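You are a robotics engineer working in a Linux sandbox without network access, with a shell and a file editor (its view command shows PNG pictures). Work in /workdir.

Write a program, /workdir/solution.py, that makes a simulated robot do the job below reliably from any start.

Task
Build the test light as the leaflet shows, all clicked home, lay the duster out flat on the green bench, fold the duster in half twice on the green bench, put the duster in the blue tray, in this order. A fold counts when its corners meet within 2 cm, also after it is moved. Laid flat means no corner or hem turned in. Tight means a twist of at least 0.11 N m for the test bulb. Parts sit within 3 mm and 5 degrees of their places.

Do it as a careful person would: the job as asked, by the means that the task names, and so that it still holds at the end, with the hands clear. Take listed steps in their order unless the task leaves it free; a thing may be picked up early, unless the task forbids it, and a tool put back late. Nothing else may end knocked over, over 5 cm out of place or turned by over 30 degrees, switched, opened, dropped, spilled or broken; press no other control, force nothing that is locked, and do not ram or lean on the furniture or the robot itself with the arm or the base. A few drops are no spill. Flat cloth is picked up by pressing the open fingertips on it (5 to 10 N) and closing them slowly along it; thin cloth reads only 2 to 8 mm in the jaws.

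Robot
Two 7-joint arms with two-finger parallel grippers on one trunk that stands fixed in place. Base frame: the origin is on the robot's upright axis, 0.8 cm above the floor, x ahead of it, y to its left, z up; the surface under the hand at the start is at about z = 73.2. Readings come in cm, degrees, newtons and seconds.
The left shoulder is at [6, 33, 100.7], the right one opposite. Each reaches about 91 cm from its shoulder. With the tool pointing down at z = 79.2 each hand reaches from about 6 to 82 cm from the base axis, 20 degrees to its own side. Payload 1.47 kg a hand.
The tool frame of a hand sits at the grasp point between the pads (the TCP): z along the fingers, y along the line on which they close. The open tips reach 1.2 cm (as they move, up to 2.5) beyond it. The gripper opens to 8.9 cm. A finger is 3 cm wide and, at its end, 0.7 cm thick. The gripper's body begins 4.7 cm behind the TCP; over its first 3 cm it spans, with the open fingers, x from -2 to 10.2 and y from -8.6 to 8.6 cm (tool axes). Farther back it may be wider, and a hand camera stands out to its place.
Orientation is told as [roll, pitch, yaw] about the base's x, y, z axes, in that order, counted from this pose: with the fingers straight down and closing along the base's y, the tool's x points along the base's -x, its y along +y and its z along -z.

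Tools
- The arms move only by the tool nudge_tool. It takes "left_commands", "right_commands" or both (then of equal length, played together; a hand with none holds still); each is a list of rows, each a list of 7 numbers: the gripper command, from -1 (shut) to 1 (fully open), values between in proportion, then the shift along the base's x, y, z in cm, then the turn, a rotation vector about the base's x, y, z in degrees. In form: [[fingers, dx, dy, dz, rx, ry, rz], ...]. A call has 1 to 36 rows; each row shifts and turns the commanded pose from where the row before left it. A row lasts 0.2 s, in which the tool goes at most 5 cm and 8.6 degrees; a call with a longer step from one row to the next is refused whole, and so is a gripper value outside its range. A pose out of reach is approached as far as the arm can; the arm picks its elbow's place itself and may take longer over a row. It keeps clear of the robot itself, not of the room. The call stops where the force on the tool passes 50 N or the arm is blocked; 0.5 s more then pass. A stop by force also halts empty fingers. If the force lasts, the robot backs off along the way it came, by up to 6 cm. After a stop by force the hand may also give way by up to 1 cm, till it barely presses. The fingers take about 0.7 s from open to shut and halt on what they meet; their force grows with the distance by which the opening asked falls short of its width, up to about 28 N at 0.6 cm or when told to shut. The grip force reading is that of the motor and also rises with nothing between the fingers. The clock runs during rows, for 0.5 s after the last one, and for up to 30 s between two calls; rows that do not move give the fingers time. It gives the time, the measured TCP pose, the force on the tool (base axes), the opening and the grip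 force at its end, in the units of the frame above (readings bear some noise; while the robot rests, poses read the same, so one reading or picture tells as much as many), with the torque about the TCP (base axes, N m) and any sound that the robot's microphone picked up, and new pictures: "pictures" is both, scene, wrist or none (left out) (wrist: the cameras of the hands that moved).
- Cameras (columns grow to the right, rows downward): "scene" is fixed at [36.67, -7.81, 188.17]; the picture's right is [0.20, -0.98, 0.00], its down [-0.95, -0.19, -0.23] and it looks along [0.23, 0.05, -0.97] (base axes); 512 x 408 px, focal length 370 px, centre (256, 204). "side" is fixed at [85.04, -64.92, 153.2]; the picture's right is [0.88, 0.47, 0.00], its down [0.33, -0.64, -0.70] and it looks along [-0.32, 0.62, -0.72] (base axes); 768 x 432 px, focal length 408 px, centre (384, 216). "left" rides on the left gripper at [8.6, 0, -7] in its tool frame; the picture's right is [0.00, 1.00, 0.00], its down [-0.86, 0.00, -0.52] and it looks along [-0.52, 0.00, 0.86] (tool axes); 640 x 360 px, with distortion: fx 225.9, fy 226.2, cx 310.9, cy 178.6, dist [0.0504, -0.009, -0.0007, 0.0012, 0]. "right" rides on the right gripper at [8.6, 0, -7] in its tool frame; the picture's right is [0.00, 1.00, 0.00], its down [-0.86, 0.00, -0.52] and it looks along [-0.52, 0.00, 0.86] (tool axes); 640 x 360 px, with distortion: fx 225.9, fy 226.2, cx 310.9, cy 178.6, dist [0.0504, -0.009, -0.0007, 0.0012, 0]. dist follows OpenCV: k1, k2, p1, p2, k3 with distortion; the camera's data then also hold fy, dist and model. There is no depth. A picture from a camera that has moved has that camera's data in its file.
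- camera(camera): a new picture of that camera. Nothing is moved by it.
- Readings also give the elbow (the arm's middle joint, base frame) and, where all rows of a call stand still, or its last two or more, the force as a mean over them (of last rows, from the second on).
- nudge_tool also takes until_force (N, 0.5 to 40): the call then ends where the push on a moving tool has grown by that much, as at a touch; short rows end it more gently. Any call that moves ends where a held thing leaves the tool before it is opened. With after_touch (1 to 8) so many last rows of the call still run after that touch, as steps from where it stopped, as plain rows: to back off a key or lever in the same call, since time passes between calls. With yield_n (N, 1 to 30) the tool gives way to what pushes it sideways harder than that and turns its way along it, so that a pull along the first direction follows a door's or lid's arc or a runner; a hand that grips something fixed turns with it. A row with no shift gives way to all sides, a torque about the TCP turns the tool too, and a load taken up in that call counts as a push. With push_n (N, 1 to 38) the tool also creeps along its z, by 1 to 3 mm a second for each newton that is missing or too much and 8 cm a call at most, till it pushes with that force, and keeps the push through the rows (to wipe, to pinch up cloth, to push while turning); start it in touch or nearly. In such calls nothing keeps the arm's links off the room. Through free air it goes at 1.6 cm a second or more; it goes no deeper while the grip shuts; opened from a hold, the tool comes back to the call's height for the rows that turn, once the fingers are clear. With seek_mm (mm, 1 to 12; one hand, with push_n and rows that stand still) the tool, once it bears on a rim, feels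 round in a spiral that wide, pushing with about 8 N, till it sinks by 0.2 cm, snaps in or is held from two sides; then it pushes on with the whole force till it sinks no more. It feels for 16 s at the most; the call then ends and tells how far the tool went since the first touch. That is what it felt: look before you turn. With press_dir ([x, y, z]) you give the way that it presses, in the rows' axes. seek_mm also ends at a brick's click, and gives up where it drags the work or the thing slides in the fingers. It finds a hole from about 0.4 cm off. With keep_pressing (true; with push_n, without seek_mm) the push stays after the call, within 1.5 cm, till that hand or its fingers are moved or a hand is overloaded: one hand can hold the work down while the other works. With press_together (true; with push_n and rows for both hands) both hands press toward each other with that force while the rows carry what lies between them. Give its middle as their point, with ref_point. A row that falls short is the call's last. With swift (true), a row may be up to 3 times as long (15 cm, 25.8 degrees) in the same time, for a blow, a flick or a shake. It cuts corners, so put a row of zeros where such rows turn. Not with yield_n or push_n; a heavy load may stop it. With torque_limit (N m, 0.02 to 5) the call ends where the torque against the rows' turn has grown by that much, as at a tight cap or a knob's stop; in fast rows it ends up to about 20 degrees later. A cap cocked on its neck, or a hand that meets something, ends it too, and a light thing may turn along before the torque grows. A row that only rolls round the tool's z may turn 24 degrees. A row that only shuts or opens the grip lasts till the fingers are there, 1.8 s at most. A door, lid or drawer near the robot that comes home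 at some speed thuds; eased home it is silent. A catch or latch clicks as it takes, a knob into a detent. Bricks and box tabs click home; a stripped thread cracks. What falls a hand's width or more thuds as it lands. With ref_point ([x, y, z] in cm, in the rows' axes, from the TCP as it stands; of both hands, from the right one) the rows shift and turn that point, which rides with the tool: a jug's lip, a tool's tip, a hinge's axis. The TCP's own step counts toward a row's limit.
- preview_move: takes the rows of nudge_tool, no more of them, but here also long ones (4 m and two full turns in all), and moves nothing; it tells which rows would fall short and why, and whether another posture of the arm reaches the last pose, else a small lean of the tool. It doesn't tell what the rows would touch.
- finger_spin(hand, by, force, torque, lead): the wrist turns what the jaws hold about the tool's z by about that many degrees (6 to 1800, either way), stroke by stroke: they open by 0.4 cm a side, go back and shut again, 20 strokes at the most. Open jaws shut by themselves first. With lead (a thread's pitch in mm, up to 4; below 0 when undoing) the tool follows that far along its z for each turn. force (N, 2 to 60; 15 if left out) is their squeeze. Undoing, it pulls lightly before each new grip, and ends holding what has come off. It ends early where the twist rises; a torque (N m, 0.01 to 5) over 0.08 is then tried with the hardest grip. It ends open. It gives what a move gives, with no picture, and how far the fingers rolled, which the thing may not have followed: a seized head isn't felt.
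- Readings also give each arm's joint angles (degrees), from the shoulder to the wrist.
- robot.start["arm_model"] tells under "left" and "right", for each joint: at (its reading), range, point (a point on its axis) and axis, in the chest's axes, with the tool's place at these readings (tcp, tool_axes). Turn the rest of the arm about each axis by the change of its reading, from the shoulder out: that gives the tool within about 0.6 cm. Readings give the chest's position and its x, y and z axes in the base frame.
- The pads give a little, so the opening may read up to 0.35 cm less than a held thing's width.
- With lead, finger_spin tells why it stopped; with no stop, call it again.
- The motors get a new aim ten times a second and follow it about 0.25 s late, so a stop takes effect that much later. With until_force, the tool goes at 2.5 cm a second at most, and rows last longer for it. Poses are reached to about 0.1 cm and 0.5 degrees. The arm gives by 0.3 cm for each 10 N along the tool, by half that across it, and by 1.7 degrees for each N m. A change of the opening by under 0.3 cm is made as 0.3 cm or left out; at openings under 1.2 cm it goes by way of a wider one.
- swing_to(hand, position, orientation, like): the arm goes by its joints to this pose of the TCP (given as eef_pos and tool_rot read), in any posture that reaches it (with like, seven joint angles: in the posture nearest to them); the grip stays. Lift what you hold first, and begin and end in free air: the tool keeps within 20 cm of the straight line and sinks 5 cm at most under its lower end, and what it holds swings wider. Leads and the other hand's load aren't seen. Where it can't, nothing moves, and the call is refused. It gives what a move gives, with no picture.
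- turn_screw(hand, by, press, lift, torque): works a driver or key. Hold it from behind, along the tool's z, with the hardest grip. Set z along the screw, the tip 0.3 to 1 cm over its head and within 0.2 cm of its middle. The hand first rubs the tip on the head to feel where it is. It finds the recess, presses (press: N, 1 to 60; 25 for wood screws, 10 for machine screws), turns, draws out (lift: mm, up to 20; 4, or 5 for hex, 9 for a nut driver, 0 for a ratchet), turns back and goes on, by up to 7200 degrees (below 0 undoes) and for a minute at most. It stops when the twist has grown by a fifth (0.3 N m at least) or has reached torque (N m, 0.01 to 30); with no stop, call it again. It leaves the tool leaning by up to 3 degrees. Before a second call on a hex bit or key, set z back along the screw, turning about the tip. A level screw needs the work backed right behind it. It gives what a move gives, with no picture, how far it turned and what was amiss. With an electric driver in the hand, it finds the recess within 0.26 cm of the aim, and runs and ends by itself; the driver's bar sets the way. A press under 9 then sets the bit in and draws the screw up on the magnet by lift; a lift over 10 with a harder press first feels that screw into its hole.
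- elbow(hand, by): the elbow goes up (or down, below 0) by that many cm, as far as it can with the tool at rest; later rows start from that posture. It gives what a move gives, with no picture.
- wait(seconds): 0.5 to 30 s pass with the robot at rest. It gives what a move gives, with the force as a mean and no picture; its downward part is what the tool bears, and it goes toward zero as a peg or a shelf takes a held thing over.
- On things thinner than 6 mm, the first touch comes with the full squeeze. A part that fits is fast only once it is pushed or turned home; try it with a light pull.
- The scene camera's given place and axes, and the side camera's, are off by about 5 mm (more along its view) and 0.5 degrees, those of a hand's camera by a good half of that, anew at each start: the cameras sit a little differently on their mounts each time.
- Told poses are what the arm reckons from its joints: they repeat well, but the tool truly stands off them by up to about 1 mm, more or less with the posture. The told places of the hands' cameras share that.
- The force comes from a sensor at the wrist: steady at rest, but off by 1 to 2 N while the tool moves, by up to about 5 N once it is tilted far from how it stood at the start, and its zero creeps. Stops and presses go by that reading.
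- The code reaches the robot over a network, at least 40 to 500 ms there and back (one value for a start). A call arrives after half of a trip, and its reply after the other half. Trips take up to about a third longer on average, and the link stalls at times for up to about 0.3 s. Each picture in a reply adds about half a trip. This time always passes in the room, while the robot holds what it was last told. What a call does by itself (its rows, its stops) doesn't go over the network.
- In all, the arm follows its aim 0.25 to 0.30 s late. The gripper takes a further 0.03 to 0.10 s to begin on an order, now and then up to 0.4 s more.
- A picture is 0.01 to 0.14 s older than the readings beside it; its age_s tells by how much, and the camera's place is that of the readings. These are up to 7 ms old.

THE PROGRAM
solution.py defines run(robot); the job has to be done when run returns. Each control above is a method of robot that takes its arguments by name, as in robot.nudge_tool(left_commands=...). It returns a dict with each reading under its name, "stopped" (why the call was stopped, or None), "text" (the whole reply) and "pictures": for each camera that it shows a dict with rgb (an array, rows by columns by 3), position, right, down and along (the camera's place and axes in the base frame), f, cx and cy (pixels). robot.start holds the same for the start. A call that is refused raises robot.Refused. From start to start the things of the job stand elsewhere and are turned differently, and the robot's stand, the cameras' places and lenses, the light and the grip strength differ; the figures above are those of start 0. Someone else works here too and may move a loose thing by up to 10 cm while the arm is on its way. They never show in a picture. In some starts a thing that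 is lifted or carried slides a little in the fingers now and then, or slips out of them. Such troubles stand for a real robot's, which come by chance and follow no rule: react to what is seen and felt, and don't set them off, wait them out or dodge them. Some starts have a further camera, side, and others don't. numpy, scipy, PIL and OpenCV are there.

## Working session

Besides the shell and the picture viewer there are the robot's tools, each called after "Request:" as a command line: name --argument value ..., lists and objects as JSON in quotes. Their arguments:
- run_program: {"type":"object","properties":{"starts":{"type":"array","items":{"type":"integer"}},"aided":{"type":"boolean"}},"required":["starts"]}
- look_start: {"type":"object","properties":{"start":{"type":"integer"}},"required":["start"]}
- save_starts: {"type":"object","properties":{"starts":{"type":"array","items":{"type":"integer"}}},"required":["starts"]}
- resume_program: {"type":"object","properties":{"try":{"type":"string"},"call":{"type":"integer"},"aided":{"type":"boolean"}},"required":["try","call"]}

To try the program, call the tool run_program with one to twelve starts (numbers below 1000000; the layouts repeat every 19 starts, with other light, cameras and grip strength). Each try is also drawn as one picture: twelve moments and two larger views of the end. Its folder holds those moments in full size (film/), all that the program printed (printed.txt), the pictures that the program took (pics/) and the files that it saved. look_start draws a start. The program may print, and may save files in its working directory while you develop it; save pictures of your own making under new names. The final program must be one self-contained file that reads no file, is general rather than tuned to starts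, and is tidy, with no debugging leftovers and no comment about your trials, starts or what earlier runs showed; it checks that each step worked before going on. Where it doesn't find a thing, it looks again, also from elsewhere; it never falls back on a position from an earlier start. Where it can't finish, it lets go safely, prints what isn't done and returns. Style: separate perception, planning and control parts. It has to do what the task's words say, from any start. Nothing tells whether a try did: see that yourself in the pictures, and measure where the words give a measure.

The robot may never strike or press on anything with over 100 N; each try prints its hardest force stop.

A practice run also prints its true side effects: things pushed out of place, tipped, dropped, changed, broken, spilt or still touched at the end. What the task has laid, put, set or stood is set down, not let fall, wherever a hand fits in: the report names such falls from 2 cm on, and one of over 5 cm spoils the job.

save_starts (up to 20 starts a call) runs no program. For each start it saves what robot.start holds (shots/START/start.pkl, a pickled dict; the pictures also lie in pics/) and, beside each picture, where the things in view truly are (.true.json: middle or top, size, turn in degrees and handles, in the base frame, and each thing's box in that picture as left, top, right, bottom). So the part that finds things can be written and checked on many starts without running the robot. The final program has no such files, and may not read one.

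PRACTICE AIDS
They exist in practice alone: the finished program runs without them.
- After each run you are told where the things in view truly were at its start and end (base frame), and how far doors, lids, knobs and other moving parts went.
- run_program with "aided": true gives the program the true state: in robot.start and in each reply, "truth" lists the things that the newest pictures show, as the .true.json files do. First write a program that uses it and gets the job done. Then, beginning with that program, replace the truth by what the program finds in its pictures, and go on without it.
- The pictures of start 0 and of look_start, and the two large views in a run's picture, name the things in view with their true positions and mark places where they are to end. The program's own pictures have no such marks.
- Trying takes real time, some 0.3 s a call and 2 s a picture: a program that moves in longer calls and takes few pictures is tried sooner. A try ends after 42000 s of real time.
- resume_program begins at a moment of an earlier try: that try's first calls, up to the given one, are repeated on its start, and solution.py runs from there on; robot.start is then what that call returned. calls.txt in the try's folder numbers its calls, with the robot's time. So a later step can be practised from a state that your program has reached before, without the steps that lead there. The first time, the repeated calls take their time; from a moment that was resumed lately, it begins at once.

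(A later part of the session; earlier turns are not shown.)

```bash
cd /workdir && ls runs/125_start10 runs/125_start10/film runs/125_start10/pics | head -80; cat dev/last2.py
```

```text
runs/125_start10:
c28.state
c3.state
c37.state
c51.state
c63.state
c78.state
calls.txt
film
film.png
log.txt
pics
printed.txt
shot015_scoop.png
shot042_scoop.png
shot071_scoop.png
solution.py
top00.png
top01.png
top02.png
top03.png
top04.png
top05.png
v

runs/125_start10/film:
00_196s.png
01_200s.png
02_224s.png
03_237s.png
04_250s.png
05_268s.png
06_298s.png
07_314s.png
08_332s.png
09_351s.png
10_395s.png
11_397s.png

runs/125_start10/pics:
129_left.json
129_left.png
131_left.json
131_left.png
132_right.json
132_right.png
133_scene.json
133_scene.png
136_left.json
136_left.png
143_left.json
143_left.png
151_left.json
151_left.png
157_left.json
157_left.png
158_right.json
158_right.png
165_left.json
165_left.png
176_left.json
176_left.png
179_left.json
179_left.png
182_left.json
182_left.png
186_left.json
186_left.png
192_left.json
192_left.png
195_left.json
195_left.png
205_left.json
205_left.png
208_left.json
208_left.png
211_left.json
211_left.png
215_left.json
215_left.png
import sys,glob,cv2,numpy as np
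n=int(sys.argv[2]) if len(sys.argv)>2 else 2
ims=[cv2.resize(cv2.imread(f),(200,200),interpolation=cv2.INTER_AREA) for d in sorted(glob.glob('/workdir/runs/%s*'%sys.argv[1])) for f in sorted(glob.glob(d+'/top*.png'))[-n:]]
w=8 if 8%n==0 else 9
ims+=[0*ims[0]]*(-len(ims)%w)
cv2.imwrite('/workdir/m.png',np.vstack([np.hstack(ims[i:i+w]) for i in range(0,len(ims),w)]))
```

```bash
cd /workdir && python - <<'E'
import cv2,numpy as np
d='runs/125_start10/'
a=[cv2.imread(d+'top%02d.png'%i) for i in (3,4,5)]
b=cv2.resize(cv2.imread(d+'shot071_scoop.png'),(342,256))
cv2.imwrite('m.png',np.hstack(a+[b]))
E
```

```text
(no output)
```

View /workdir/m.png

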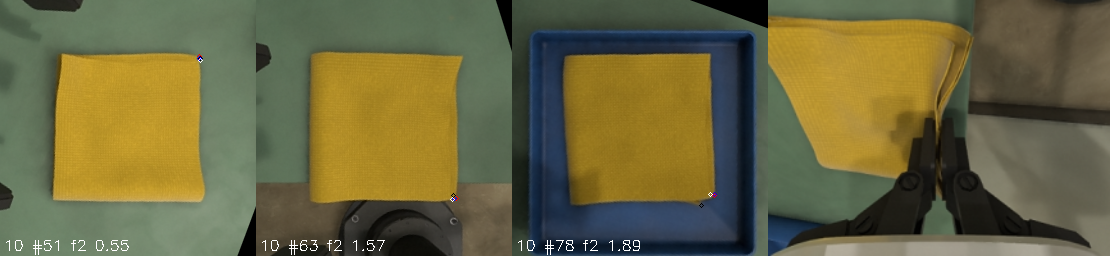

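```bash
cd /workdir && echo "LIMIT[0]=800; STOP=9" > dev/v.py && ./build.sh dev/trace.py dev/x1.py dev/v.py && echo ok
```

```text
ok
```

Request:
run_program --starts '[1,7,12,11,14,17]' --aided true

```text
start 1: the program ran to its end; ended at 415 s after 199 calls; force stops 0; side effects: none; picture: runs/126_start1/film.png
truly, at the start (base frame, cm): skirt ring middle [32.5, 29.6, 75.0], turned 155.0 degrees; bulb holder middle [39.8, 10.4, 76.1], turned 42.0 degrees; test bulb middle [64.1, 24.6, 75.9], turned -124.0 degrees; switch module middle [37.6, 18.4, 75.2], turned -50.0 degrees; fuse bridge middle [62.9, 5.2, 74.8], turned -92.0 degrees; pilot neon middle [51.8, 34.4, 74.8], turned 148.0 degrees; probe terminal middle [70.4, 7.7, 74.8], turned -98.0 degrees; duster middle [41.4, 54.1, 75.7], its own corners [[33.3, 58.2, 74.1], [37.4, 51.0, 74.2], [43.9, 49.3, 77.6], [49.5, 61.7, 74.3]], 31% lying open; green bench top [61.6, 4.1, 74.1], turned -86.0 degrees; blue tray top [41.5, 76.4, 74.5], turned -86.0 degrees; solder reel middle [49.0, -8.8, 78.4], turned -86.0 degrees; folded beige shorts middle [45.9, -11.6, 76.5], turned -85.0 degrees; folded beige shorts middle [44.2, -13.2, 74.8], turned -87.0 degrees; red tape middle [43.1, -17.7, 78.2], turned -86.0 degrees; dish middle [67.9, -13.5, 75.2], turned -86.0 degrees; blue tray middle [41.5, 76.4, 75.5], turned -86.0 degrees
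truly, at the end (base frame, cm): skirt ring middle [32.5, 29.6, 75.0], turned 155.0 degrees; bulb holder middle [39.8, 10.4, 76.1], turned 42.0 degrees; test bulb middle [64.1, 24.6, 75.9], turned -124.0 degrees; switch module middle [37.6, 18.4, 75.2], turned -50.0 degrees; fuse bridge middle [62.9, 5.2, 74.8], turned -92.0 degrees; pilot neon middle [39.8, 30.6, 74.8], turned 72.0 degrees; probe terminal middle [70.4, 7.7, 74.8], turned -98.0 degrees; duster middle [42.8, 76.2, 74.7], its own corners [[36.1, 82.7, 74.5], [36.2, 82.9, 74.6], [36.3, 82.7, 74.7], [36.8, 82.5, 74.9]], 26% lying open; green bench top [61.6, 4.1, 74.1], turned -86.0 degrees; blue tray top [41.5, 76.4, 74.5], turned -86.0 degrees; red tape middle [43.1, -17.7, 78.2], turned -86.0 degrees; blue tray middle [41.5, 76.4, 75.5], turned -86.0 degrees; solder reel middle [49.0, -8.8, 78.4], turned -86.0 degrees; folded beige shorts middle [45.9, -11.6, 76.5], turned -85.0 degrees; folded beige shorts middle [44.2, -13.2, 74.8], turned -87.0 degrees; dish middle [67.9, -13.5, 75.2], turned -86.0 degrees

start 7: the program ran to its end; ended at 174 s after 100 calls; force stops 0; side effects: none; picture: runs/126_start7/film.png
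truly, at the start (base frame, cm): skirt ring middle [37.2, 1.5, 74.5], turned 119.0 degrees; bulb holder middle [36.5, -6.6, 75.6], turned 66.0 degrees; test bulb middle [56.5, -0.3, 75.5], turned -125.0 degrees; switch module middle [43.1, -7.6, 74.8], turned 42.0 degrees; fuse bridge middle [68.3, -15.0, 74.3], turned 59.0 degrees; pilot neon middle [60.3, -22.5, 74.3], turned -152.0 degrees; probe terminal middle [60.8, -13.8, 74.3], turned -110.0 degrees; duster middle [45.6, 19.7, 75.5], its own corners [[35.0, 22.8, 73.7], [42.5, 15.8, 73.7], [50.0, 7.5, 74.9], [48.8, 27.8, 73.8]], 32% lying open; green bench top [67.4, -26.0, 73.6], turned -79.0 degrees; blue tray top [39.1, 43.4, 74.0], turned -79.0 degrees; solder reel middle [56.4, -40.3, 77.9], turned -79.0 degrees; folded beige shorts middle [53.7, -43.4, 76.0], turned -78.0 degrees; folded beige shorts middle [52.1, -45.2, 74.4], turned -81.0 degrees; red tape middle [51.6, -49.8, 77.8], turned -79.0 degrees; dish middle [75.7, -42.7, 74.7], turned -79.0 degrees; blue tray middle [39.1, 43.4, 75.0], turned -79.0 degrees
truly, at the end (base frame, cm): skirt ring middle [37.2, 0.0, 74.5], turned 137.0 degrees; bulb holder middle [36.5, -6.6, 75.6], turned 66.0 degrees; test bulb middle [56.5, -0.3, 75.5], turned -125.0 degrees; switch module middle [41.2, -12.8, 74.8], turned 36.0 degrees; fuse bridge middle [68.3, -15.0, 74.3], turned 59.0 degrees; pilot neon middle [60.3, -22.5, 74.3], turned -152.0 degrees; probe terminal middle [60.8, -13.8, 74.3], turned -110.0 degrees; duster middle [42.8, 17.7, 73.8], its own corners [[25.2, 26.4, 73.7], [34.2, 1.4, 74.0], [60.3, 9.1, 73.7], [51.3, 34.8, 73.9]], 96% lying open; green bench top [67.4, -26.0, 73.6], turned -79.0 degrees; blue tray top [39.1, 43.4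, 74.0], turned -79.0 degrees; red tape middle [51.6, -49.8, 77.8], turned -79.0 degrees; folded beige shorts middle [53.7, -43.4, 76.0], turned -78.0 degrees; solder reel middle [56.4, -40.3, 77.9], turned -79.0 degrees; folded beige shorts middle [52.1, -45.2, 74.4], turned -81.0 degrees; dish middle [75.7, -42.7, 74.7], turned -79.0 degrees

start 12: the program ran to its end; ended at 436 s after 236 calls; force stops 0; side effects: wl duster is still touched; picture: runs/126_start12/film.png
truly, at the start (base frame, cm): skirt ring middle [38.7, -24.3, 74.6], turned -28.0 degrees; bulb holder middle [60.7, -13.9, 75.7], turned -117.0 degrees; test bulb middle [69.2, -13.1, 75.6], turned 78.0 degrees; switch module middle [48.0, -17.3, 74.9], turned -175.0 degrees; fuse bridge middle [55.5, 4.9, 74.4], turned 29.0 degrees; pilot neon middle [69.2, -2.9, 74.4], turned -84.0 degrees; probe terminal middle [38.8, -2.8, 74.4], turned 172.0 degrees; duster middle [53.1, 16.5, 75.4], its own corners [[43.3, 20.3, 73.8], [48.2, 11.2, 73.8], [52.7, 5.4, 73.8], [59.4, 22.8, 73.9]], 35% lying open; green bench top [69.0, -25.7, 73.7], turned -79.0 degrees; blue tray top [40.4, 43.6, 74.1], turned -79.0 degrees; solder reel middle [58.0, -40.0, 78.0], turned -79.0 degrees; folded beige shorts middle [55.2, -43.2, 76.1], turned -78.0 degrees; blue tray middle [40.4, 43.6, 75.1], turned -79.0 degrees; folded beige shorts middle [53.7, -45.0, 74.5], turned -81.0 degrees; red tape middle [53.2, -49.6, 77.9], turned -79.0 degrees
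truly, at the end (base frame, cm): skirt ring middle [38.7, -24.3, 74.6], turned -28.0 degrees; bulb holder middle [60.7, -13.9, 75.7], turned -117.0 degrees; test bulb middle [69.2, -13.1, 75.6], turned 78.0 degrees; switch module middle [46.4, -24.6, 74.9], turned -176.0 degrees; fuse bridge middle [67.9, 2.7, 74.4], turned -47.0 degrees; pilot neon middle [69.2, -2.9, 74.4], turned -84.0 degrees; probe terminal middle [38.2, -6.1, 74.4], turned 82.0 degrees; duster middle [38.9, 10.9, 73.9], its own corners [[22.8, 21.6, 73.6], [30.6, -4.0, 76.5], [54.4, -0.1, 73.8], [49.1, 26.5, 73.9]], 94% lying open; green bench top [69.0, -25.7, 73.7], turned -79.0 degrees; blue tray top [40.4, 43.6, 74.1], turned -79.0 degrees; blue tray middle [40.4, 43.6, 75.1], turned -79.0 degrees
The duster: its hem wasn't caught; looking again.

start 11: the program ran to its end; ended at 255 s after 157 calls; force stops 0; side effects: none; picture: runs/126_start11/film.png
truly, at the start (base frame, cm): skirt ring middle [35.9, -21.2, 75.3], turned 96.0 degrees; bulb holder middle [44.4, -2.1, 76.4], turned -153.0 degrees; test bulb middle [34.5, -3.5, 76.4], turned 70.0 degrees; switch module middle [68.8, -32.8, 75.6], turned 175.0 degrees; fuse bridge middle [61.7, -29.8, 75.1], turned 31.0 degrees; pilot neon middle [65.5, -24.1, 75.1], turned 109.0 degrees; probe terminal middle [40.8, -16.2, 75.1], turned 130.0 degrees; duster middle [57.9, 16.5, 75.9], its own corners [[50.1, 24.4, 75.3], [51.9, 14.6, 74.6], [54.8, 2.4, 76.8], [66.1, 21.0, 74.5]], 36% lying open; green bench top [59.5, -35.9, 74.4], turned -101.0 degrees; blue tray top [59.2, 39.1, 74.8], turned -101.0 degrees; solder reel middle [43.9, -45.1, 78.8], turned -101.0 degrees; folded beige shorts middle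 [40.2, -46.9, 76.8], turned -100.0 degrees; folded beige shorts middle [38.0, -48.0, 75.2], turned -103.0 degrees; red tape middle [35.8, -52.1, 78.6], turned -101.0 degrees
truly, at the end (base frame, cm): skirt ring middle [35.9, -21.2, 75.3], turned 96.0 degrees; bulb holder middle [44.4, -2.1, 76.4], turned -153.0 degrees; test bulb middle [34.5, -3.5, 76.4], turned 70.0 degrees; switch module middle [68.8, -32.8, 75.6], turned 175.0 degrees; fuse bridge middle [61.7, -29.8, 75.1], turned 31.0 degrees; pilot neon middle [65.5, -24.1, 75.1], turned 109.0 degrees; probe terminal middle [40.8, -16.2, 75.1], turned 130.0 degrees; duster middle [46.7, 16.9, 74.5], its own corners [[62.6, 27.5, 74.5], [36.0, 32.9, 74.7], [30.3, 6.6, 74.4], [57.3, 1.1, 74.8]], 98% lying open; green bench top [59.5, -35.9, 74.4], turned -101.0 degrees; blue tray top [59.2, 39.1, 74.8], turned -101.0 degrees; blue tray middle [59.2, 39.1, 75.8], turned -101.0 degrees
The duster: stopped in row 1 (left hand): the arm was blocked (forearm on something outside); the commanded pose is now the measured one; looking again.

start 14: the program ran to its end; ended at 142 s after 87 calls; force stops 0; side effects: none; picture: runs/126_start14/film.png
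truly, at the start (base frame, cm): skirt ring middle [37.0, -24.7, 75.6], turned 80.0 degrees; bulb holder middle [64.5, -8.6, 76.7], turned -143.0 degrees; test bulb middle [70.1, -20.8, 76.6], turned 147.0 degrees; switch module middle [44.7, -21.5, 75.9], turned -136.0 degrees; fuse bridge middle [71.9, -13.7, 75.4], turned -174.0 degrees; pilot neon middle [58.8, -35.2, 75.4], turned -47.0 degrees; probe terminal middle [67.3, -30.9, 75.4], turned -88.0 degrees; duster middle [55.6, 7.5, 76.3], its own corners [[47.0, 13.5, 74.8], [50.4, 4.1, 74.8], [54.2, -4.2, 76.1], [63.9, 14.2, 74.8]], 32% lying open; green bench top [65.5, -41.6, 74.7], turned -94.0 degrees; blue tray top [55.8, 32.8, 75.1], turned -94.0 degrees; solder reel middle [51.2, -52.6, 79.1], turned -94.0 degrees; folded beige shorts middle [47.7, -55.0, 77.2], turned -93.0 degrees; folded beige shorts middle [45.8, -56.3, 75.5], turned -95.0 degrees; red tape middle [44.1, -60.6, 78.9], turned -94.0 degrees; dish middle [69.2, -59.9, 75.8], turned -94.0 degrees; blue tray middle [55.8, 32.8, 76.1], turned -94.0 degrees
truly, at the end (base frame, cm): skirt ring middle [37.0, -24.7, 75.6], turned 80.0 degrees; bulb holder middle [64.5, -8.6, 76.7], turned -143.0 degrees; test bulb middle [70.1, -20.8, 76.6], turned 147.0 degrees; switch module middle [44.7, -21.5, 75.9], turned -136.0 degrees; fuse bridge middle [71.9, -13.7, 75.4], turned -174.0 degrees; pilot neon middle [58.8, -35.2, 75.4], turned -47.0 degrees; probe terminal middle [67.3, -30.9, 75.4], turned -88.0 degrees; duster middle [49.7, 3.6, 75.3], its own corners [[37.9, 17.8, 74.8], [37.0, -9.0, 74.9], [60.3, -9.3, 74.8], [64.3, 14.4, 75.0]], 82% lying open; green bench top [65.5, -41.6, 74.7], turned -94.0 degrees; blue tray top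 [55.8, 32.8, 75.1], turned -94.0 degrees; red tape middle [44.1, -60.6, 78.9], turned -94.0 degrees; folded beige shorts middle [47.7, -55.0, 77.2], turned -93.0 degrees; folded beige shorts middle [45.8, -56.3, 75.5], turned -95.0 degrees; solder reel middle [51.2, -52.6, 79.1], turned -94.0 degrees
The duster: there is no room to drag it; looking again.

start 17: the program ran to its end; ended at 230 s after 122 calls; force stops 0; side effects: wl duster is still touched; picture: runs/126_start17/film.png
truly, at the start (base frame, cm): skirt ring middle [47.5, -20.7, 75.0], turned -105.0 degrees; bulb holder middle [44.0, -10.1, 76.1], turned 86.0 degrees; test bulb middle [66.4, -5.6, 78.0], turned -78.0 degrees; switch module middle [49.1, -14.3, 75.2], turned -2.0 degrees; fuse bridge middle [70.8, 1.2, 74.8], turned 74.0 degrees; pilot neon middle [49.3, -0.8, 74.8], turned -160.0 degrees; probe terminal middle [47.4, -4.8, 74.8], turned -27.0 degrees; duster middle [58.9, 19.4, 75.6], its own corners [[50.6, 23.6, 74.1], [56.0, 15.1, 74.2], [63.3, 19.4, 76.8], [64.8, 29.7, 74.2]], 29% lying open; green bench top [72.4, -30.2, 74.1], turned -90.0 degrees; blue tray top [57.7, 43.3, 74.5], turned -90.0 degrees; solder reel middle [58.9, -42.2, 78.4], turned -90.0 degrees; folded beige shorts middle [55.6, -44.7, 76.5], turned -89.0 degrees; folded beige shorts middle [53.8, -46.2, 74.8], turned -92.0 degrees; red tape middle [52.4, -50.7, 78.2], turned -90.0 degrees; blue tray middle [57.7, 43.3, 75.5], turned -90.0 degrees
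truly, at the end (base frame, cm): skirt ring middle [47.5, -20.7, 75.0], turned -105.0 degrees; bulb holder middle [44.0, -10.1, 76.1], turned 86.0 degrees; test bulb middle [66.4, -5.6, 78.0], turned -78.0 degrees; switch module middle [49.1, -14.3, 75.2], turned -2.0 degrees; fuse bridge middle [71.5, -0.1, 74.8], turned 55.0 degrees; pilot neon middle [50.0, -2.7, 74.8], turned -71.0 degrees; probe terminal middle [47.3, -5.0, 74.7], turned -117.0 degrees; duster middle [52.4, 15.1, 78.0], its own corners [[47.9, 28.2, 88.9], [47.7, 2.6, 88.8], [62.8, 1.1, 74.3], [63.0, 28.1, 74.2]], 61% lying open; green bench top [72.4, -30.2, 74.1], turned -90.0 degrees; blue tray top [57.7, 43.3, 74.5], turned -90.0 degrees; blue tray middle [57.7, 43.3, 75.5], turned -90.0 degrees
The duster: stopped in row 9 (left hand): the arm was blocked; the commanded pose is now the measured one; looking again.
```

```bash
cd /workdir; ./cl.sh 126
```

```text
== 126_start1 31 51 63 84 85 93 96 #117
 at edge #125 -24.6 39.9 0.2 -24.2 13.2 0.   0.7 -0.2 4. 
 scoop #129 l 0.14 0.14 y39 z 3.7 3.7
 plan l+-0/0/20/10>30 r+0/24/15/10>30 w0 c10
 hem #136 -13. 27. 0.6 0.1 0.5 1.1 true 0.3 13.8 0.1 0.4 -12.9 -0.0  0.4 -0. 0.2 -0.1 0. -0. 
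look 1 #142 f1 0.99 v32 1 a0.99 -6.9 26.7 13.5 13.4 27.3 27.7 -7.2 -7.3 -7.3 -6.3 13.3 13.3 -13.4 -13.8 -0.0 0.1 0.1 -0.0
look 1 #151 f1 1.12 v33 1 a0.98 -10.3 34.2 13.4 13.4 27. 27.4 -7.1 -7.2 -6.9 -5.9 13.2 13.1 -13.6 -13.7 -0.0 0.1 0.1 -0.4 oh1.3/1.3
 scoop #156 l 0.22 y34 z 2.8 2.6
 plan l+0/0/20/10>30 w179 c1
 hem #160  3. 34. -0.5 0.1 0.2 0.1 true -0.4 7.1 0.1 -0.3 7.0 -0.0
look 1 #165 f2 1.09 v37 1 a0.97 -3.6 34.  13.1 13.6 13.3 13.3 -6.9 -7.0 -6.6 -6.1 6.7 6.7 6.5 6.3 -0.0 0.1 0.2 0.4
look 1 #177 f2 1.17 v39 1 a0.98 -17.5 34.  13.2 13.5 13.5 13.5 -6.8 -7.0 -6.7 -6.1 6.8 6.8 6.5 6.3 -0.5 -0.1 0.2 0.3 oh1.7/1.8
 scoop #185 l 0.32 y34 z 2.3 2.2 2.0 1.9
 plan l+0/0/20/10>30 w-0 c2
look 1 #196 f2 0.83 v44 1 a0.97 -1.2 54.5 13.3 13.5 13.3 13.3 -7.1 -7.0 -6.9 -6.4 6.4 6.6 6.4 6.2 0.4 0.5 0.6 0.8
== 126_start11 36 50 56 64 80 88 94 94 98 #146
 at edge #154 -24. 44.4 0.2 -24.4 17.4 -0.1  0.5 -0.5 3.6
 # 157 nudge_tool STOPPED stopped in row 1 left hand: the arm was blocked forearm on something outside; the commanded pose is now the measured one
PRINT #157 The duster: stopped in row 1 left hand: the arm was blocked forearm on something outside; the commanded pose is now the measured one; looking again.
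== 126_start12 35 51 68 68 89 97 96 94 97 98 98 97 98 98 98 97 #223
 at edge #231 -24. 36.4 -0.6 -24. 9.6 -0.1  1.5 -0.2 5.2
 scoop #235 l 0.0 0.17 y35 z 2.8
PRINT #236 The duster: its hem wasnt caught; looking again.
== 126_start14 32 54 82 #87
PRINT #87 The duster: there is no room to drag it; looking again.
== 126_start17 29 47 67 91 95 #108
 at edge #116 -24.2 40.3 0.  -24.3 13.5 0.  0.6 0.6 3.7
 scoop #120 l 0.15 0.15 y39 z 3.2 3.1
 plan l+-0/0/20/10>30 r+0/0/20/10>30 w0 c4
 # 122 nudge_tool STOPPED stopped in row 9 left hand: the arm was blocked; the commanded pose is now the measured one
PRINT #122 The duster: stopped in row 9 left hand: the arm was blocked; the commanded pose is now the measured one; looking again.
== 126_start7 32 51 73 69 96 #100
EXC Failure"the hands cant reach the dusters corners" run 2403 finish 2061 fold_first 2126
```

```bash
cd /workdir && cat dev/hooks.py | head -70; ls runs/126_start11; tail -12 runs/126_start11/calls.txt | cut -c1-260; tail -4 runs/126_start17/calls.txt | cut -c1-300
```

```text
# ---------------- dev hooks ----------------
import os,time,json,glob,pickle
np.set_printoptions(precision=2,suppress=True,linewidth=190)
_T0=time.time(); _LOG=open('log.txt','w') if 'runs' in os.getcwd() else None
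def log(*a): print('%4.0f'%(time.time()-_T0),*a,file=_LOG,flush=True)
def start_id(): return int(os.getcwd().split('start')[-1].split('_')[0])
def shot_truth(i):
    T={}
    for f in glob.glob(f'/workdir/shots/{i}/pics/*.true.json'):
        for t in json.load(open(f))['things']:
            if t['name']=='blue tray' and 'top' not in t: continue
            T[t['name']]=t
    return T
def true_frame(T):
    b=T['green bench']; return pose_of(b['top'],turn(UP*(b['yaw']+90)))@pose_of([-12.5,18.5,0])
TRUTH={}; _N=[0]; LIMIT=[1500]
_call=Link.call
def _logged(self,name,**kw):
    _N[0]+=1
    if _N[0]==1: LIMIT.append(time.time())
    if time.time()-LIMIT[1]>LIMIT[0]: raise TimeoutError('watchdog')
    try: r=_call(self,name,**kw)
    except Mishap as e: log('   #',_N[0],e); raise
    for t in r.get('truth') or []:
        if t['name']=='blue tray' and 'top' not in t: continue
        TRUTH[t['name']]=t
    if r.get('stopped') and 'asked' not in r['stopped'] and 'seek_mm' not in kw: log('   #',_N[0],name,'STOPPED',r['stopped'])
    return r
Link.call=_logged
_V=[0]
def keep(v,tag,**extra):
    os.makedirs('v',exist_ok=True)
    d=dict(png=cv2.imencode('.png',v.rgb[...,::-1])[1],f=v.focal[0],fy=v.focal[1],cx=v.centre[0],cy=v.centre[1],dist=v.distortion,pose=v.pose,tool=v.tool,opening=v.opening,truth=dict(TRUTH),call=_N[0],**extra)
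    pickle.dump(d,open('v/%03d_%s.pkl'%(_V[0],tag),'wb')); _V[0]+=1
def loadv(f):
    d=pickle.load(open(f,'rb')); d['rgb']=cv2.imdecode(d['png'],1)[...,::-1]; v=View(d,d['pose'],d['tool'],d['opening']); v.d=d; return v
def extra(r): return ' | '.join(l.split('; the commanded')[0] for l in r['text'].split('\n') if not l.startswith(('left_','right_','chest','clock','right joints','left joints','stops so far')))
def fix_start(robot):
    """resume support"""
    d=pickle.load(open(f'/workdir/shots/{start_id()%19}/start.pkl','rb'))
    if 'arm_model' not in robot.start or robot.start.get('clock',1)>0:
        r=robot.wait(seconds=1); r['arm_model']=d['arm_model']
        r['pictures']={c:robot.camera(camera=c)['pictures'][c] for c in('left','right','scene')}
        robot.start=r
def rig(robot):
    fix_start(robot)
    L=Link(robot); T=shot_truth(start_id()); F=true_frame(T); TRUTH.update(T)
    l,r=Hand(L,'left'),Hand(L,'right'); l.frame=r.frame=F
    for h in (l,r): h.asked=0 if h.read('grasp_force')>8 else h.opening
    for t in robot.start.get('truth') or []:
        if t['name']!='blue tray': TRUTH[t['name']]=t
    return L,l,r,F
def tipp(p,R,w): return pose_of(np.array(p,float)-R[:,2]*tip_reach(w),R)
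def heard(r): return ' '.join(l for l in r['text'].split('\n') if l.startswith('heard'))
TN={HOLDER:'bulb holder',RING:'skirt ring',BULB:'test bulb',SWITCH:'switch module',FUSE:'fuse bridge',PROBE:'probe terminal',NEON:'pilot neon'}
c104.state
c116.state
c125.state
c137.state
c146.state
c64.state
c73.state
c85.state
c95.state
calls.txt
film
film.png
log.txt
pics
printed.txt
solution.py
top00.png
top01.png
top02.png
top03.png
top04.png
top05.png
top06.png
top07.png
top08.png
v
146 232.1 s camera
147 236.6 s swing_to
148 238.3 s nudge_tool
149 241.0 s swing_to
150 242.8 s nudge_tool
151 243.9 s wait
152 244.1 s camera
153 245.4 s nudge_tool
154 247.8 s nudge_tool
155 248.8 s nudge_tool
156 250.7 s nudge_tool
157 254.5 s nudge_tool
119 222.4 s nudge_tool
120 226.5 s nudge_tool
121 226.8 s camera
122 229.6 s nudge_tool
```

```bash
cd /workdir && python - <<'E'
import cv2,numpy as np,glob
ims=[cv2.imread(sorted(glob.glob('runs/126_start%d/film/*.png'%k))[-1]) for k in (11,17,12)]
print(ims[0].shape)
cv2.imwrite('m.png',np.hstack([cv2.resize(i,(520,int(520*i.shape[0]/i.shape[1])),interpolation=cv2.INTER_AREA) for i in ims]))
E
```

```text
(400, 640, 3)
```

View /workdir/m.png

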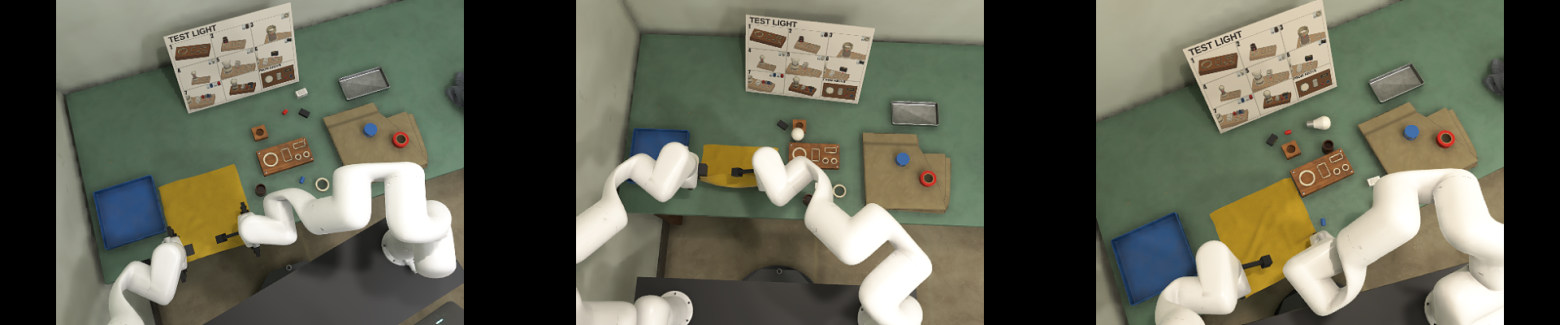

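```bash
cd /workdir && cat > dev/j.py <<'E'
def jl(L,r,n,**k):
    if n in('nudge_tool','swing_to','elbow'):
        log('   j #%d'%_N[0],n[:5],len(k.get('left_commands',())),np.array(r['left_joint angles']).round().astype(int),np.array(r['left_elbow']).round(),np.array(r['right_joint angles']).round().astype(int),extra(r)[:120] if 'elbow' in extra(r) else '')
after(Link,'call',jl)
E
echo "LIMIT[0]=800; STOP=1; RESUME={11:'126_start11/c146',17:'126_start17/c108',12:'126_start12/c223',7:'126_start7/c100'}" > dev/v.py && ./build.sh dev/trace.py dev/x1.py dev/j.py dev/v.py && echo ok
```

```text
ok
```

Request:
resume_program --try "126_start17" --call 108 --aided true

```text
start 17: the program ran to its end; ended at 241 s after 24 calls; force stops 0; side effects: wl duster is still touched; picture: runs/127_start17/film.png
truly, at the start (base frame, cm): skirt ring middle [47.5, -20.7, 75.0], turned -105.0 degrees; bulb holder middle [44.0, -10.1, 76.1], turned 86.0 degrees; test bulb middle [66.4, -5.6, 78.0], turned -78.0 degrees; switch module middle [49.1, -14.3, 75.2], turned -2.0 degrees; fuse bridge middle [70.8, 1.2, 74.8], turned 74.0 degrees; pilot neon middle [49.3, -0.8, 74.8], turned -160.0 degrees; probe terminal middle [47.4, -4.8, 74.8], turned -27.0 degrees; duster middle [58.9, 19.4, 75.6], its own corners [[50.6, 23.6, 74.1], [56.0, 15.1, 74.2], [63.3, 19.4, 76.8], [64.8, 29.7, 74.2]], 29% lying open; green bench top [72.4, -30.2, 74.1], turned -90.0 degrees; blue tray top [57.7, 43.3, 74.5], turned -90.0 degrees; solder reel middle [58.9, -42.2, 78.4], turned -90.0 degrees; folded beige shorts middle [55.6, -44.7, 76.5], turned -89.0 degrees; folded beige shorts middle [53.8, -46.2, 74.8], turned -92.0 degrees; red tape middle [52.4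, -50.7, 78.2], turned -90.0 degrees; blue tray middle [57.7, 43.3, 75.5], turned -90.0 degrees
truly, at the end (base frame, cm): skirt ring middle [47.5, -20.7, 75.0], turned -105.0 degrees; bulb holder middle [44.0, -10.1, 76.1], turned 86.0 degrees; test bulb middle [66.4, -5.6, 78.0], turned -78.0 degrees; switch module middle [49.1, -14.3, 75.2], turned -2.0 degrees; fuse bridge middle [71.5, -0.1, 74.8], turned 55.0 degrees; pilot neon middle [50.0, -2.7, 74.8], turned -71.0 degrees; probe terminal middle [47.3, -5.0, 74.7], turned -117.0 degrees; duster middle [52.5, 14.8, 78.3], its own corners [[47.9, 27.7, 89.8], [47.8, 2.5, 89.1], [63.0, 1.1, 74.3], [62.7, 28.1, 74.2]], 60% lying open; green bench top [72.4, -30.2, 74.1], turned -90.0 degrees; blue tray top [57.7, 43.3, 74.5], turned -90.0 degrees; blue tray middle [57.7, 43.3, 75.5], turned -90.0 degrees
The duster: stopped in row 10 (left hand): the arm was blocked (forearm on something outside); the commanded pose is now the measured one; looking again.
```

```bash
cd /workdir && ./lg.sh 127 30 200
```

```text
 j #1 swing 0  22 5 0 104 -19 70 90  13. 30. 129. -34 -18 -1 132 0 66 0 
 j #4 swing 0  37 25 -1 75 -17 74 74  20. 23. 125. -34 -18 -1 132 0 66 0 
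look 17 #6 f0 0.95 v2 1 a0.96 -5.5 28.3 
 j #7 swing 0  13 1 -6 146 0 33 98  12. 32. 130. -34 -18 -1 132 0 66 0 
 j #8 nudge 2  13 1 -6 146 0 33 98  12. 32. 130. -34 -18 -1 132 0 66 0 
 j #9 swing 0  13 1 -6 146 0 33 98  12. 32. 130.  42 25 2 110 -1 44 -47 
 j #10 nudge 0  13 1 -6 146 0 33 98  12. 32. 130.  42 25 2 110 -1 44 -47 
 j #13 nudge 2  7 8 0 147 0 26 98  15. 32. 129.  42 30 2 111 -2 39 -47 
 j #14 nudge 6  9 1 1 156 0 23 100  12. 32. 130.  45 23 2 123 -2 33 -41 
 at edge #14 -24.2 40.1 0.  -24.2 13.4 0.  0.3 0.4 2.6
 j #15 nudge 1  9 -3 1 155 0 28 100  9. 32. 130.  44 20 3 123 -2 37 -41 
 j #16 nudge 3  7 -5 3 164 -8 11 107  9. 32. 130.  52 19 -3 130 -15 26 -27 
 j #17 nudge 2  72 17 -69 167 -46 -20 143  14. 24. 128.  67 24 -17 133 -37 15 -3 
 j #18 nudge 16  83 -18 -83 160 -58 21 143  10. 42. 129.  52 19 -3 130 -15 26 -27 
 scoop #18 l 0.15 0.15 y39 z 3.1 2.5
 plan l+-0/0/20/10>30 r+0/0/20/10>30 w0 c4
 # 20 nudge_tool STOPPED stopped in row 10 left hand: the arm was blocked forearm on something outside; the commanded pose is now the measured one
 j #20 nudge 15  86 -27 -73 135 -35 54 124  10. 45. 127.  40 17 2 107 -4 53 -45 
PRINT #20 The duster: stopped in row 10 left hand: the arm was blocked forearm on something outside; the commanded pose is now the measured one; looking again.
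```

```bash
cd /workdir && cat > dev/y1.py <<'E'
def run(robot):
    L,l,r,F=rig(robot); T=Team(l); a=12.4; sp=Space(np.array([[99.,0,0]]),68.7)
    r.move(shifted(r.aim,(0,-15,0)))
    home=pose_of(at_height(l.shoulder[:2]+(38,-8),18),attitude(60)); hj=l.arm.solve((F@home)[None])[0][0]
    for y,roll,lean,last in itertools.product((24,30),(0,10,-10,17,-17),(20,15),(10,)):
        for facing in (1,-1):
            s=Scoop(l,a,facing,0,roll,lean,last,0); P=s.taking((-24.2,y,0),BACK,[(7,4),(12,10)])
            if np.isfinite(sp.strain(l,P)).all(): break
        else: continue
        dense=np.array([p for u,v in zip(P,P[1:]) for p in l.way(u,v,1,4)]); J=l.arm.solve(F@dense)[0]; o=[]
        try:
            for attempt in range(2):
                try: l.swing(raised(P[0],2),J[0]); break
                except Refusal: l.move(shifted(l.aim,(10,0,6)))
            l.move(P[0],opening=8.8); o.append(l.read('joint angles'))
            l.move(P[1],step=2); o.append(l.read('joint angles'))
            T.glide(P[2:4,None],Scoop.OPENINGS[2:4],.8); o.append(l.read('joint angles'))
            T.glide(P[4:8,None],Scoop.OPENINGS[4:],.8); o.append(l.read('joint angles'))
            l.move(*P[8:],step=2.5); o.append(l.read('joint angles')); e=''
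        except Mishap as x: e=str(x)[-80:-44]; l.move(raised(l.pose,4))
        o=np.array(o).round().astype(int).reshape(-1,7)
        log(y,roll,lean,'m6 %.0f m4 %.0f m2 %.0f'%(np.abs(J[:,5]).min(),J[:,3].max(),J[4,1]),'j3',o[:,2],'j6',o[:,5],e)
E
./build.sh dev/y1.py
```

```text
(no output)
```

Request:
run_program --starts '[17,4,2]' --aided true

```text
start 17: the program ran to its end; ended at 278 s after 122 calls; force stops 0; side effects: none; picture: runs/128_start17/film.png
truly, at the start (base frame, cm): skirt ring middle [47.5, -20.7, 75.0], turned -105.0 degrees; bulb holder middle [44.0, -10.1, 76.1], turned 86.0 degrees; test bulb middle [66.4, -5.6, 78.0], turned -78.0 degrees; switch module middle [49.1, -14.3, 75.2], turned -2.0 degrees; fuse bridge middle [70.8, 1.2, 74.8], turned 74.0 degrees; pilot neon middle [49.3, -0.8, 74.8], turned -160.0 degrees; probe terminal middle [47.4, -4.8, 74.8], turned -27.0 degrees; duster middle [58.9, 19.4, 75.6], its own corners [[50.6, 23.6, 74.1], [56.0, 15.1, 74.2], [63.3, 19.4, 76.8], [64.8, 29.7, 74.2]], 29% lying open; green bench top [72.4, -30.2, 74.1], turned -90.0 degrees; blue tray top [57.7, 43.3, 74.5], turned -90.0 degrees; solder reel middle [58.9, -42.2, 78.4], turned -90.0 degrees; folded beige shorts middle [55.6, -44.7, 76.5], turned -89.0 degrees; folded beige shorts middle [53.8, -46.2, 74.8], turned -92.0 degrees; red tape middle [52.4, -50.7, 78.2], turned -90.0 degrees; blue tray middle [57.7, 43.3, 75.5], turned -90.0 degrees
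truly, at the end (base frame, cm): skirt ring middle [47.5, -20.7, 75.0], turned -105.0 degrees; bulb holder middle [44.0, -10.1, 76.1], turned 86.0 degrees; test bulb middle [66.4, -5.6, 78.0], turned -78.0 degrees; switch module middle [49.1, -14.3, 75.2], turned -2.0 degrees; fuse bridge middle [70.8, 1.2, 74.8], turned 74.0 degrees; pilot neon middle [49.3, -0.8, 74.8], turned -160.0 degrees; probe terminal middle [47.4, -4.8, 74.8], turned -27.0 degrees; duster middle [58.9, 19.4, 75.6], its own corners [[50.6, 23.6, 74.1], [56.0, 15.1, 74.2], [63.3, 19.4, 76.8], [64.8, 29.7, 74.2]], 29% lying open; green bench top [72.4, -30.2, 74.1], turned -90.0 degrees; blue tray top [57.7, 43.3, 74.5], turned -90.0 degrees; blue tray middle [57.7, 43.3, 75.5], turned -90.0 degrees; solder reel middle [58.9, -42.2, 78.4], turned -90.0 degrees; folded beige shorts middle [55.6, -44.7, 76.5], turned -89.0 degrees; red tape middle [52.4, -50.7, 78.2], turned -90.0 degrees; folded beige shorts middle [53.8, -46.2, 74.8], turned -92.0 degrees

start 4: the program ran to its end; ended at 77 s after 38 calls; force stops 0; side effects: none; picture: runs/128_start4/film.png
truly, at the start (base frame, cm): skirt ring middle [35.9, -24.2, 75.1], turned 78.0 degrees; bulb holder middle [42.2, 2.9, 76.2], turned -35.0 degrees; test bulb middle [66.7, 3.6, 76.2], turned 118.0 degrees; switch module middle [43.8, -22.6, 75.4], turned 171.0 degrees; fuse bridge middle [38.2, -12.1, 74.9], turned -1.0 degrees; pilot neon middle [37.5, -6.5, 74.9], turned 15.0 degrees; probe terminal middle [57.4, -13.9, 74.9], turned 80.0 degrees; duster middle [56.2, 17.5, 76.0], its own corners [[49.1, 25.4, 74.5], [50.8, 15.9, 74.4], [56.4, 13.4, 77.7], [62.1, 22.8, 74.3]], 27% lying open; green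 bench top [63.7, -33.4, 74.2], turned -93.0 degrees; blue tray top [51.9, 40.6, 74.6], turned -93.0 degrees; solder reel middle [49.6, -44.8, 78.6], turned -93.0 degrees; folded beige shorts middle [46.3, -47.3, 76.7], turned -91.0 degrees; folded beige shorts middle [44.3, -48.7, 75.0], turned -94.0 degrees; red tape middle [42.8, -53.0, 78.4], turned -93.0 degrees; dish middle [67.9, -51.7, 75.3], turned -93.0 degrees
truly, at the end (base frame, cm): skirt ring middle [35.9, -24.2, 75.1], turned 78.0 degrees; bulb holder middle [42.2, 2.9, 76.2], turned -35.0 degrees; test bulb middle [66.7, 3.6, 76.2], turned 118.0 degrees; switch module middle [43.8, -22.6, 75.4], turned 171.0 degrees; fuse bridge middle [38.2, -12.1, 74.9], turned -1.0 degrees; pilot neon middle [37.5, -6.5, 74.9], turned 15.0 degrees; probe terminal middle [57.4, -13.9, 74.9], turned 80.0 degrees; duster middle [56.2, 17.5, 76.0], its own corners [[49.1, 25.4, 74.5], [50.8, 15.9, 74.4], [56.4, 13.4, 77.7], [62.1, 22.8, 74.3]], 27% lying open; green bench top [63.7, -33.4, 74.2], turned -93.0 degrees; blue tray top [51.9, 40.6, 74.6], turned -93.0 degrees; blue tray middle [51.9, 40.6, 75.6], turned -93.0 degrees; solder reel middle [49.6, -44.8, 78.6], turned -93.0 degrees; red tape middle [42.8, -53.0, 78.4], turned -93.0 degrees; folded beige shorts middle [46.3, -47.3, 76.7], turned -91.0 degrees; folded beige shorts middle [44.3, -48.7, 75.0], turned -94.0 degrees; dish middle [67.9, -51.7, 75.3], turned -93.0 degrees

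start 2: the program ran to its end; ended at 3 s after 1 calls; force stops 0; side effects: none; picture: runs/128_start2/film.png
truly, at the start (base frame, cm): skirt ring middle [35.4, -9.8, 74.5], turned -144.0 degrees; bulb holder middle [39.5, 15.2, 75.6], turned -82.0 degrees; test bulb middle [35.4, 6.1, 75.5], turned 133.0 degrees; switch module middle [51.9, 8.6, 74.8], turned 60.0 degrees; fuse bridge middle [45.9, 11.0, 74.3], turned 31.0 degrees; pilot neon middle [69.4, -6.5, 74.3], turned -53.0 degrees; probe terminal middle [60.6, 12.5, 74.3], turned 27.0 degrees; duster middle [56.8, 24.1, 75.3], its own corners [[51.5, 32.8, 73.7], [51.4, 22.5, 73.7], [57.3, 19.0, 77.2], [66.0, 29.5, 73.7]], 30% lying open; green bench top [62.1, -21.7, 73.6], turned -93.0 degrees; blue tray top [50.8, 52.5, 74.0], turned -93.0 degrees; solder reel middle [48.0, -33.0, 77.9], turned -93.0 degrees; folded beige shorts middle [44.7, -35.4, 76.0], turned -92.0 degrees; blue tray middle [50.8, 52.5, 75.0], turned -93.0 degrees; folded beige shorts middle [42.7, -36.8, 74.4], turned -94.0 degrees; red tape middle [41.1, -41.1, 77.8], turned -93.0 degrees
truly, at the end (base frame, cm): skirt ring middle [35.4, -9.8, 74.5], turned -144.0 degrees; bulb holder middle [39.5, 15.2, 75.6], turned -82.0 degrees; test bulb middle [35.4, 6.1, 75.5], turned 133.0 degrees; switch module middle [51.9, 8.6, 74.8], turned 60.0 degrees; fuse bridge middle [45.9, 11.0, 74.3], turned 31.0 degrees; pilot neon middle [69.4, -6.5, 74.3], turned -53.0 degrees; probe terminal middle [60.6, 12.5, 74.3], turned 27.0 degrees; duster middle [56.8, 24.1, 75.3], its own corners [[51.5, 32.8, 73.7], [51.4, 22.5, 73.7], [57.3, 19.0, 77.2], [66.0, 29.5, 73.7]], 30% lying open; green bench top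 [62.1, -21.7, 73.6], turned -93.0 degrees; blue tray top [50.8, 52.5, 74.0], turned -93.0 degrees; solder reel middle [48.0, -33.0, 77.9], turned -93.0 degrees; folded beige shorts middle [44.7, -35.4, 76.0], turned -92.0 degrees; red tape middle [41.1, -41.1, 77.8], turned -93.0 degrees; folded beige shorts middle [42.7, -36.8, 74.4], turned -94.0 degrees; blue tray middle [50.8, 52.5, 75.0], turned -93.0 degrees
```

```bash
cd /workdir && ./lg.sh 128 30 130 | grep -v STOPPED
```

```text
24 0 20 m6 0 m4 165 m2 8 j3 -11 -75 -72 -74 -89 j6  12 -21 0 17 49 
24 0 15 m6 0 m4 164 m2 7 j3  -1 -11 4 4 1 j6 12 0 5 11 45 
24 10 20 m6 11 m4 164 m2 6 j3  -8 -10 -9 -15 -18 j6 21 13 15 11 45 
24 10 15 m6 11 m4 164 m2 5 j3 -1 -3 -1 -5 -8 j6 22 14 17 11 45 
24 -10 20 m6 0 m4 166 m2 8 j3  9 4 13 25 21 j6 12 2 1 11 45 
24 -10 15 m6 3 m4 164 m2 7 j3  6 9 4 12 8 j6 12 2 5 11 45 
24 17 20 m6 11 m4 164 m2 6 j3  -3 -4 -4 -12 -15 j6 30 23 25 12 45 
24 17 15 m6 11 m4 164 m2 6 j3  -1 -2 -1 -8 -11 j6 30 24 26 11 45 
24 -17 20 m6 4 m4 165 m2 6 j3  9 9 11 25 21 j6 18 11 10 11 45 
24 -17 15 m6 7 m4 164 m2 5 j3  8 10 9 20 16 j6 18 11 13 11 45 
30 0 20 m6 2 m4 172 m2 6 j3 12 48 42 50 53 j6  11 -20 -6 11 45 
30 0 15 m6 0 m4 169 m2 5 j3  10 -31 -11 -11 -12 j6 11 -7 2 11 45 
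30 10 20 m6 7 m4 166 m2 5 j3 -10 -10 -10 -22 -23 j6 18 9 10 10 45 
30 10 15 m6 10 m4 166 m2 4 j3  -7 -8 -5 -14 -15 j6 18 9 12 10 45 
30 -10 20 m6 4 m4 166 m2 6 j3  5 3 5 20 19 j6 15 6 6 10 45 
30 -10 15 m6 7 m4 166 m2 5 j3  6 6 3 15 14 j6 15 6 9 10 45 
30 17 20 m6 9 m4 166 m2 4 j3  -5 -6 -5 -20 -22 j6 25 19 20 11 45 
30 17 15 m6 10 m4 166 m2 4 j3  -8 -9 -8 -19 -20 j6 26 19 22 11 45 
30 -17 20 m6 7 m4 166 m2 4 j3 11 11 11 27 27 j6 22 15 16 11 45 
30 -17 15 m6 9 m4 166 m2 4 j3 10 11 10 24 23 j6 22 16 18 10 45 
24 10 20 m6 11 m4 174 m2 -2 j3  -4 4 3 -18 -27 j6 23 15 16 13 45 
24 10 15 m6 12 m4 174 m2 -2 j3  -7 -3 -3 -17 -27 j6 23 14 18 13 44 
24 17 20 m6 12 m4 174 m2 -1 j3  -9 -6 -6 -26 -36 j6 31 24 27 14 45 
24 17 15 m6 12 m4 174 m2 -1 j3  -8 -6 -6 -22 -32 j6 31 24 27 14 45 
24 -17 20 m6 1 m4 175 m2 -1 j3  7 5 5 38 36 j6 17 11 9 13 45 
24 -17 15 m6 5 m4 174 m2 -2 j3  6 3 2 35 33 j6 16 11 12 12 45 
```

```bash
cd /workdir && cat > /tmp/e.py <<'E'
import sys; sys.path.insert(0,'dev'); from ed import *
block('55','    To spare its arm, the hand may dip','    def landing(','''    To spare its arm, the hand may dip with a `roll` to the left, and shut with another roll and less of a `lean`.
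    """

    hand: object
    aside: float
    facing: int
    roll: float
    last_roll: float
    lean: float
    last_lean: float

    OPENINGS, RELEASE = (8.8, 8.8, 8.8, 8.8, 2.6, 1.3, 0, 0), (0, 0, 0, 0, 1.3, 3.6, 3.6)

    @property
    def cost(self):
        return (self.roll ** 2 + self.last_roll ** 2 / 2) / 100 + (20 - self.lean) / 3 + (10 - self.last_lean) / 8

    def poses(self, hem, along, stations, way_up=1, dipping=0):
        """The tool poses for stations: the lower fingertip's run from the hem along the duster, its height, lean and opening."""
        runs, heights, leans, openings = np.transpose(stations)[..., None]
        left, rolls = way_up * heading(bearing(along) + 90), [self.roll] * dipping + [self.last_roll] * len(runs)
        rotations = np.array([turn(at_height(-way_up * lean * left, 0)) @ attitude(bearing(self.facing * left), roll * left)
                              for lean, roll in zip(leans, rolls)])
        across = rotations[:, :, 1] * np.sign(rotations[0, :2, 1] @ along)
        tips = hem + at_height(runs * along + self.aside * left, 0) + heights * UP
        return tips_at(tips + across * openings / 2, rotations, openings)

    def taking(self, hem, along, onward=()):
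        """The poses that take the hem and go on through the runs and heights."""
        dip = max(0.35 + PAD_HALF_WIDTH * abs(heading(self.roll)[1]) - FULL_OPENING * heading(self.lean)[1], -2)
        runs, heights = (-0.8, 0, OVERHANG - 0.3, OVERHANG - 0.3, 2.65, 2.9, 3.4, 3.5), (1.6, dip, dip, 1.3, 1.3, 1.3, 1.3, 1.4)
        stations = zip(runs, heights, [max(self.last_lean, 0)] + [self.lean] * 3 + [self.last_lean] * 4, self.OPENINGS)
        return self.poses(hem, along, [*stations, *((*station, min(self.last_lean, 0), 0) for station in onward)], dipping=4)

''')
sub('55','''        shifts, rolls = np.unique(-np.sign(aside) * np.array([0, 3, 6])), (0, 10, -10, 17, -17, 24, -24)
        is_far = abs(y + aside - hand.shoulder[1]) > 50
        offers = [Scoop(hand, aside, *way, way[2] * is_far) for way in itertools.product((1, -1), shifts, rolls, (20, 15), (10, 0, -12))]
''','''        is_far = abs(y + aside - hand.shoulder[1]) > 50
        ways = itertools.product((1, -1), (0, 10, -10, 17, -17, 24, -24, 30, -30), (20, 15), (10, 0, -12))
        offers = [Scoop(hand, aside, facing, roll, roll * is_far, *leans) for facing, roll, *leans in ways]
''')
E
python /tmp/e.py; sed -i 's|%s%s%.0f/%d/%d/%d>%d|%s%s%d,%d/%d,%d>%d|; s|abs(s.shift),s.roll,|s.roll,s.last_roll,|; s|s.shift,s.roll,|s.roll,s.last_roll,|' dev/fold1.py dev/trace.py
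cat > dev/force.py <<'E'
def force(L,R):
    def scoops(P,hand,y,aside=0):
        inset,*w=L if hand.side=='left' else R
        for f in (1,-1):
            s=Scoop(hand,aside-np.sign(aside)*inset,f,*w)
            if np.isfinite(P.spaces[hand].strain(hand,s.taking((P.edge,y,0),BACK))).all(): yield s
    FoldPlanner.scoops=scoops
E
cat > dev/v.py <<'E'
LIMIT[0]=600; RESUME={10:'074_start10/c101'}; STOP=1
def vary(k):
    n=int(os.getcwd().split('/')[-1][:3])
    force(*{129:((0,24,0,20,-12),(0,24,24,20,10)),130:((0,-24,0,20,0),(3,0,0,15,0)),131:((3,0,0,10,0),(0,-17,0,15,-12))}[n])
E
./build.sh dev/trace.py dev/x1.py dev/force.py dev/v.py; grep -n "def landing" -B3 -A3 src/55_fold.py | head -20
```

```text
104-        stations = zip(runs, heights, [max(self.last_lean, 0)] + [self.lean] * 3 + [self.last_lean] * 4, self.OPENINGS)
105-        return self.poses(hem, along, [*stations, *((*station, min(self.last_lean, 0), 0) for station in onward)], dipping=4)
106-
107:    def landing(self, hem, along, way_up, lean, approach):
108-        """The poses that come through the runs and heights, lay the hem down and slip out from under it."""
109-        runs, heights = (8.3, 4.3, 2.3, 2.1, 0.9, -1.2, -0.5), (8.8, 5, 2.5, 1, 1, 1, 7)
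110-        stations = zip(runs, heights, [0.8 * lean] + [lean] * 5 + [0.7 * lean], self.RELEASE)
```

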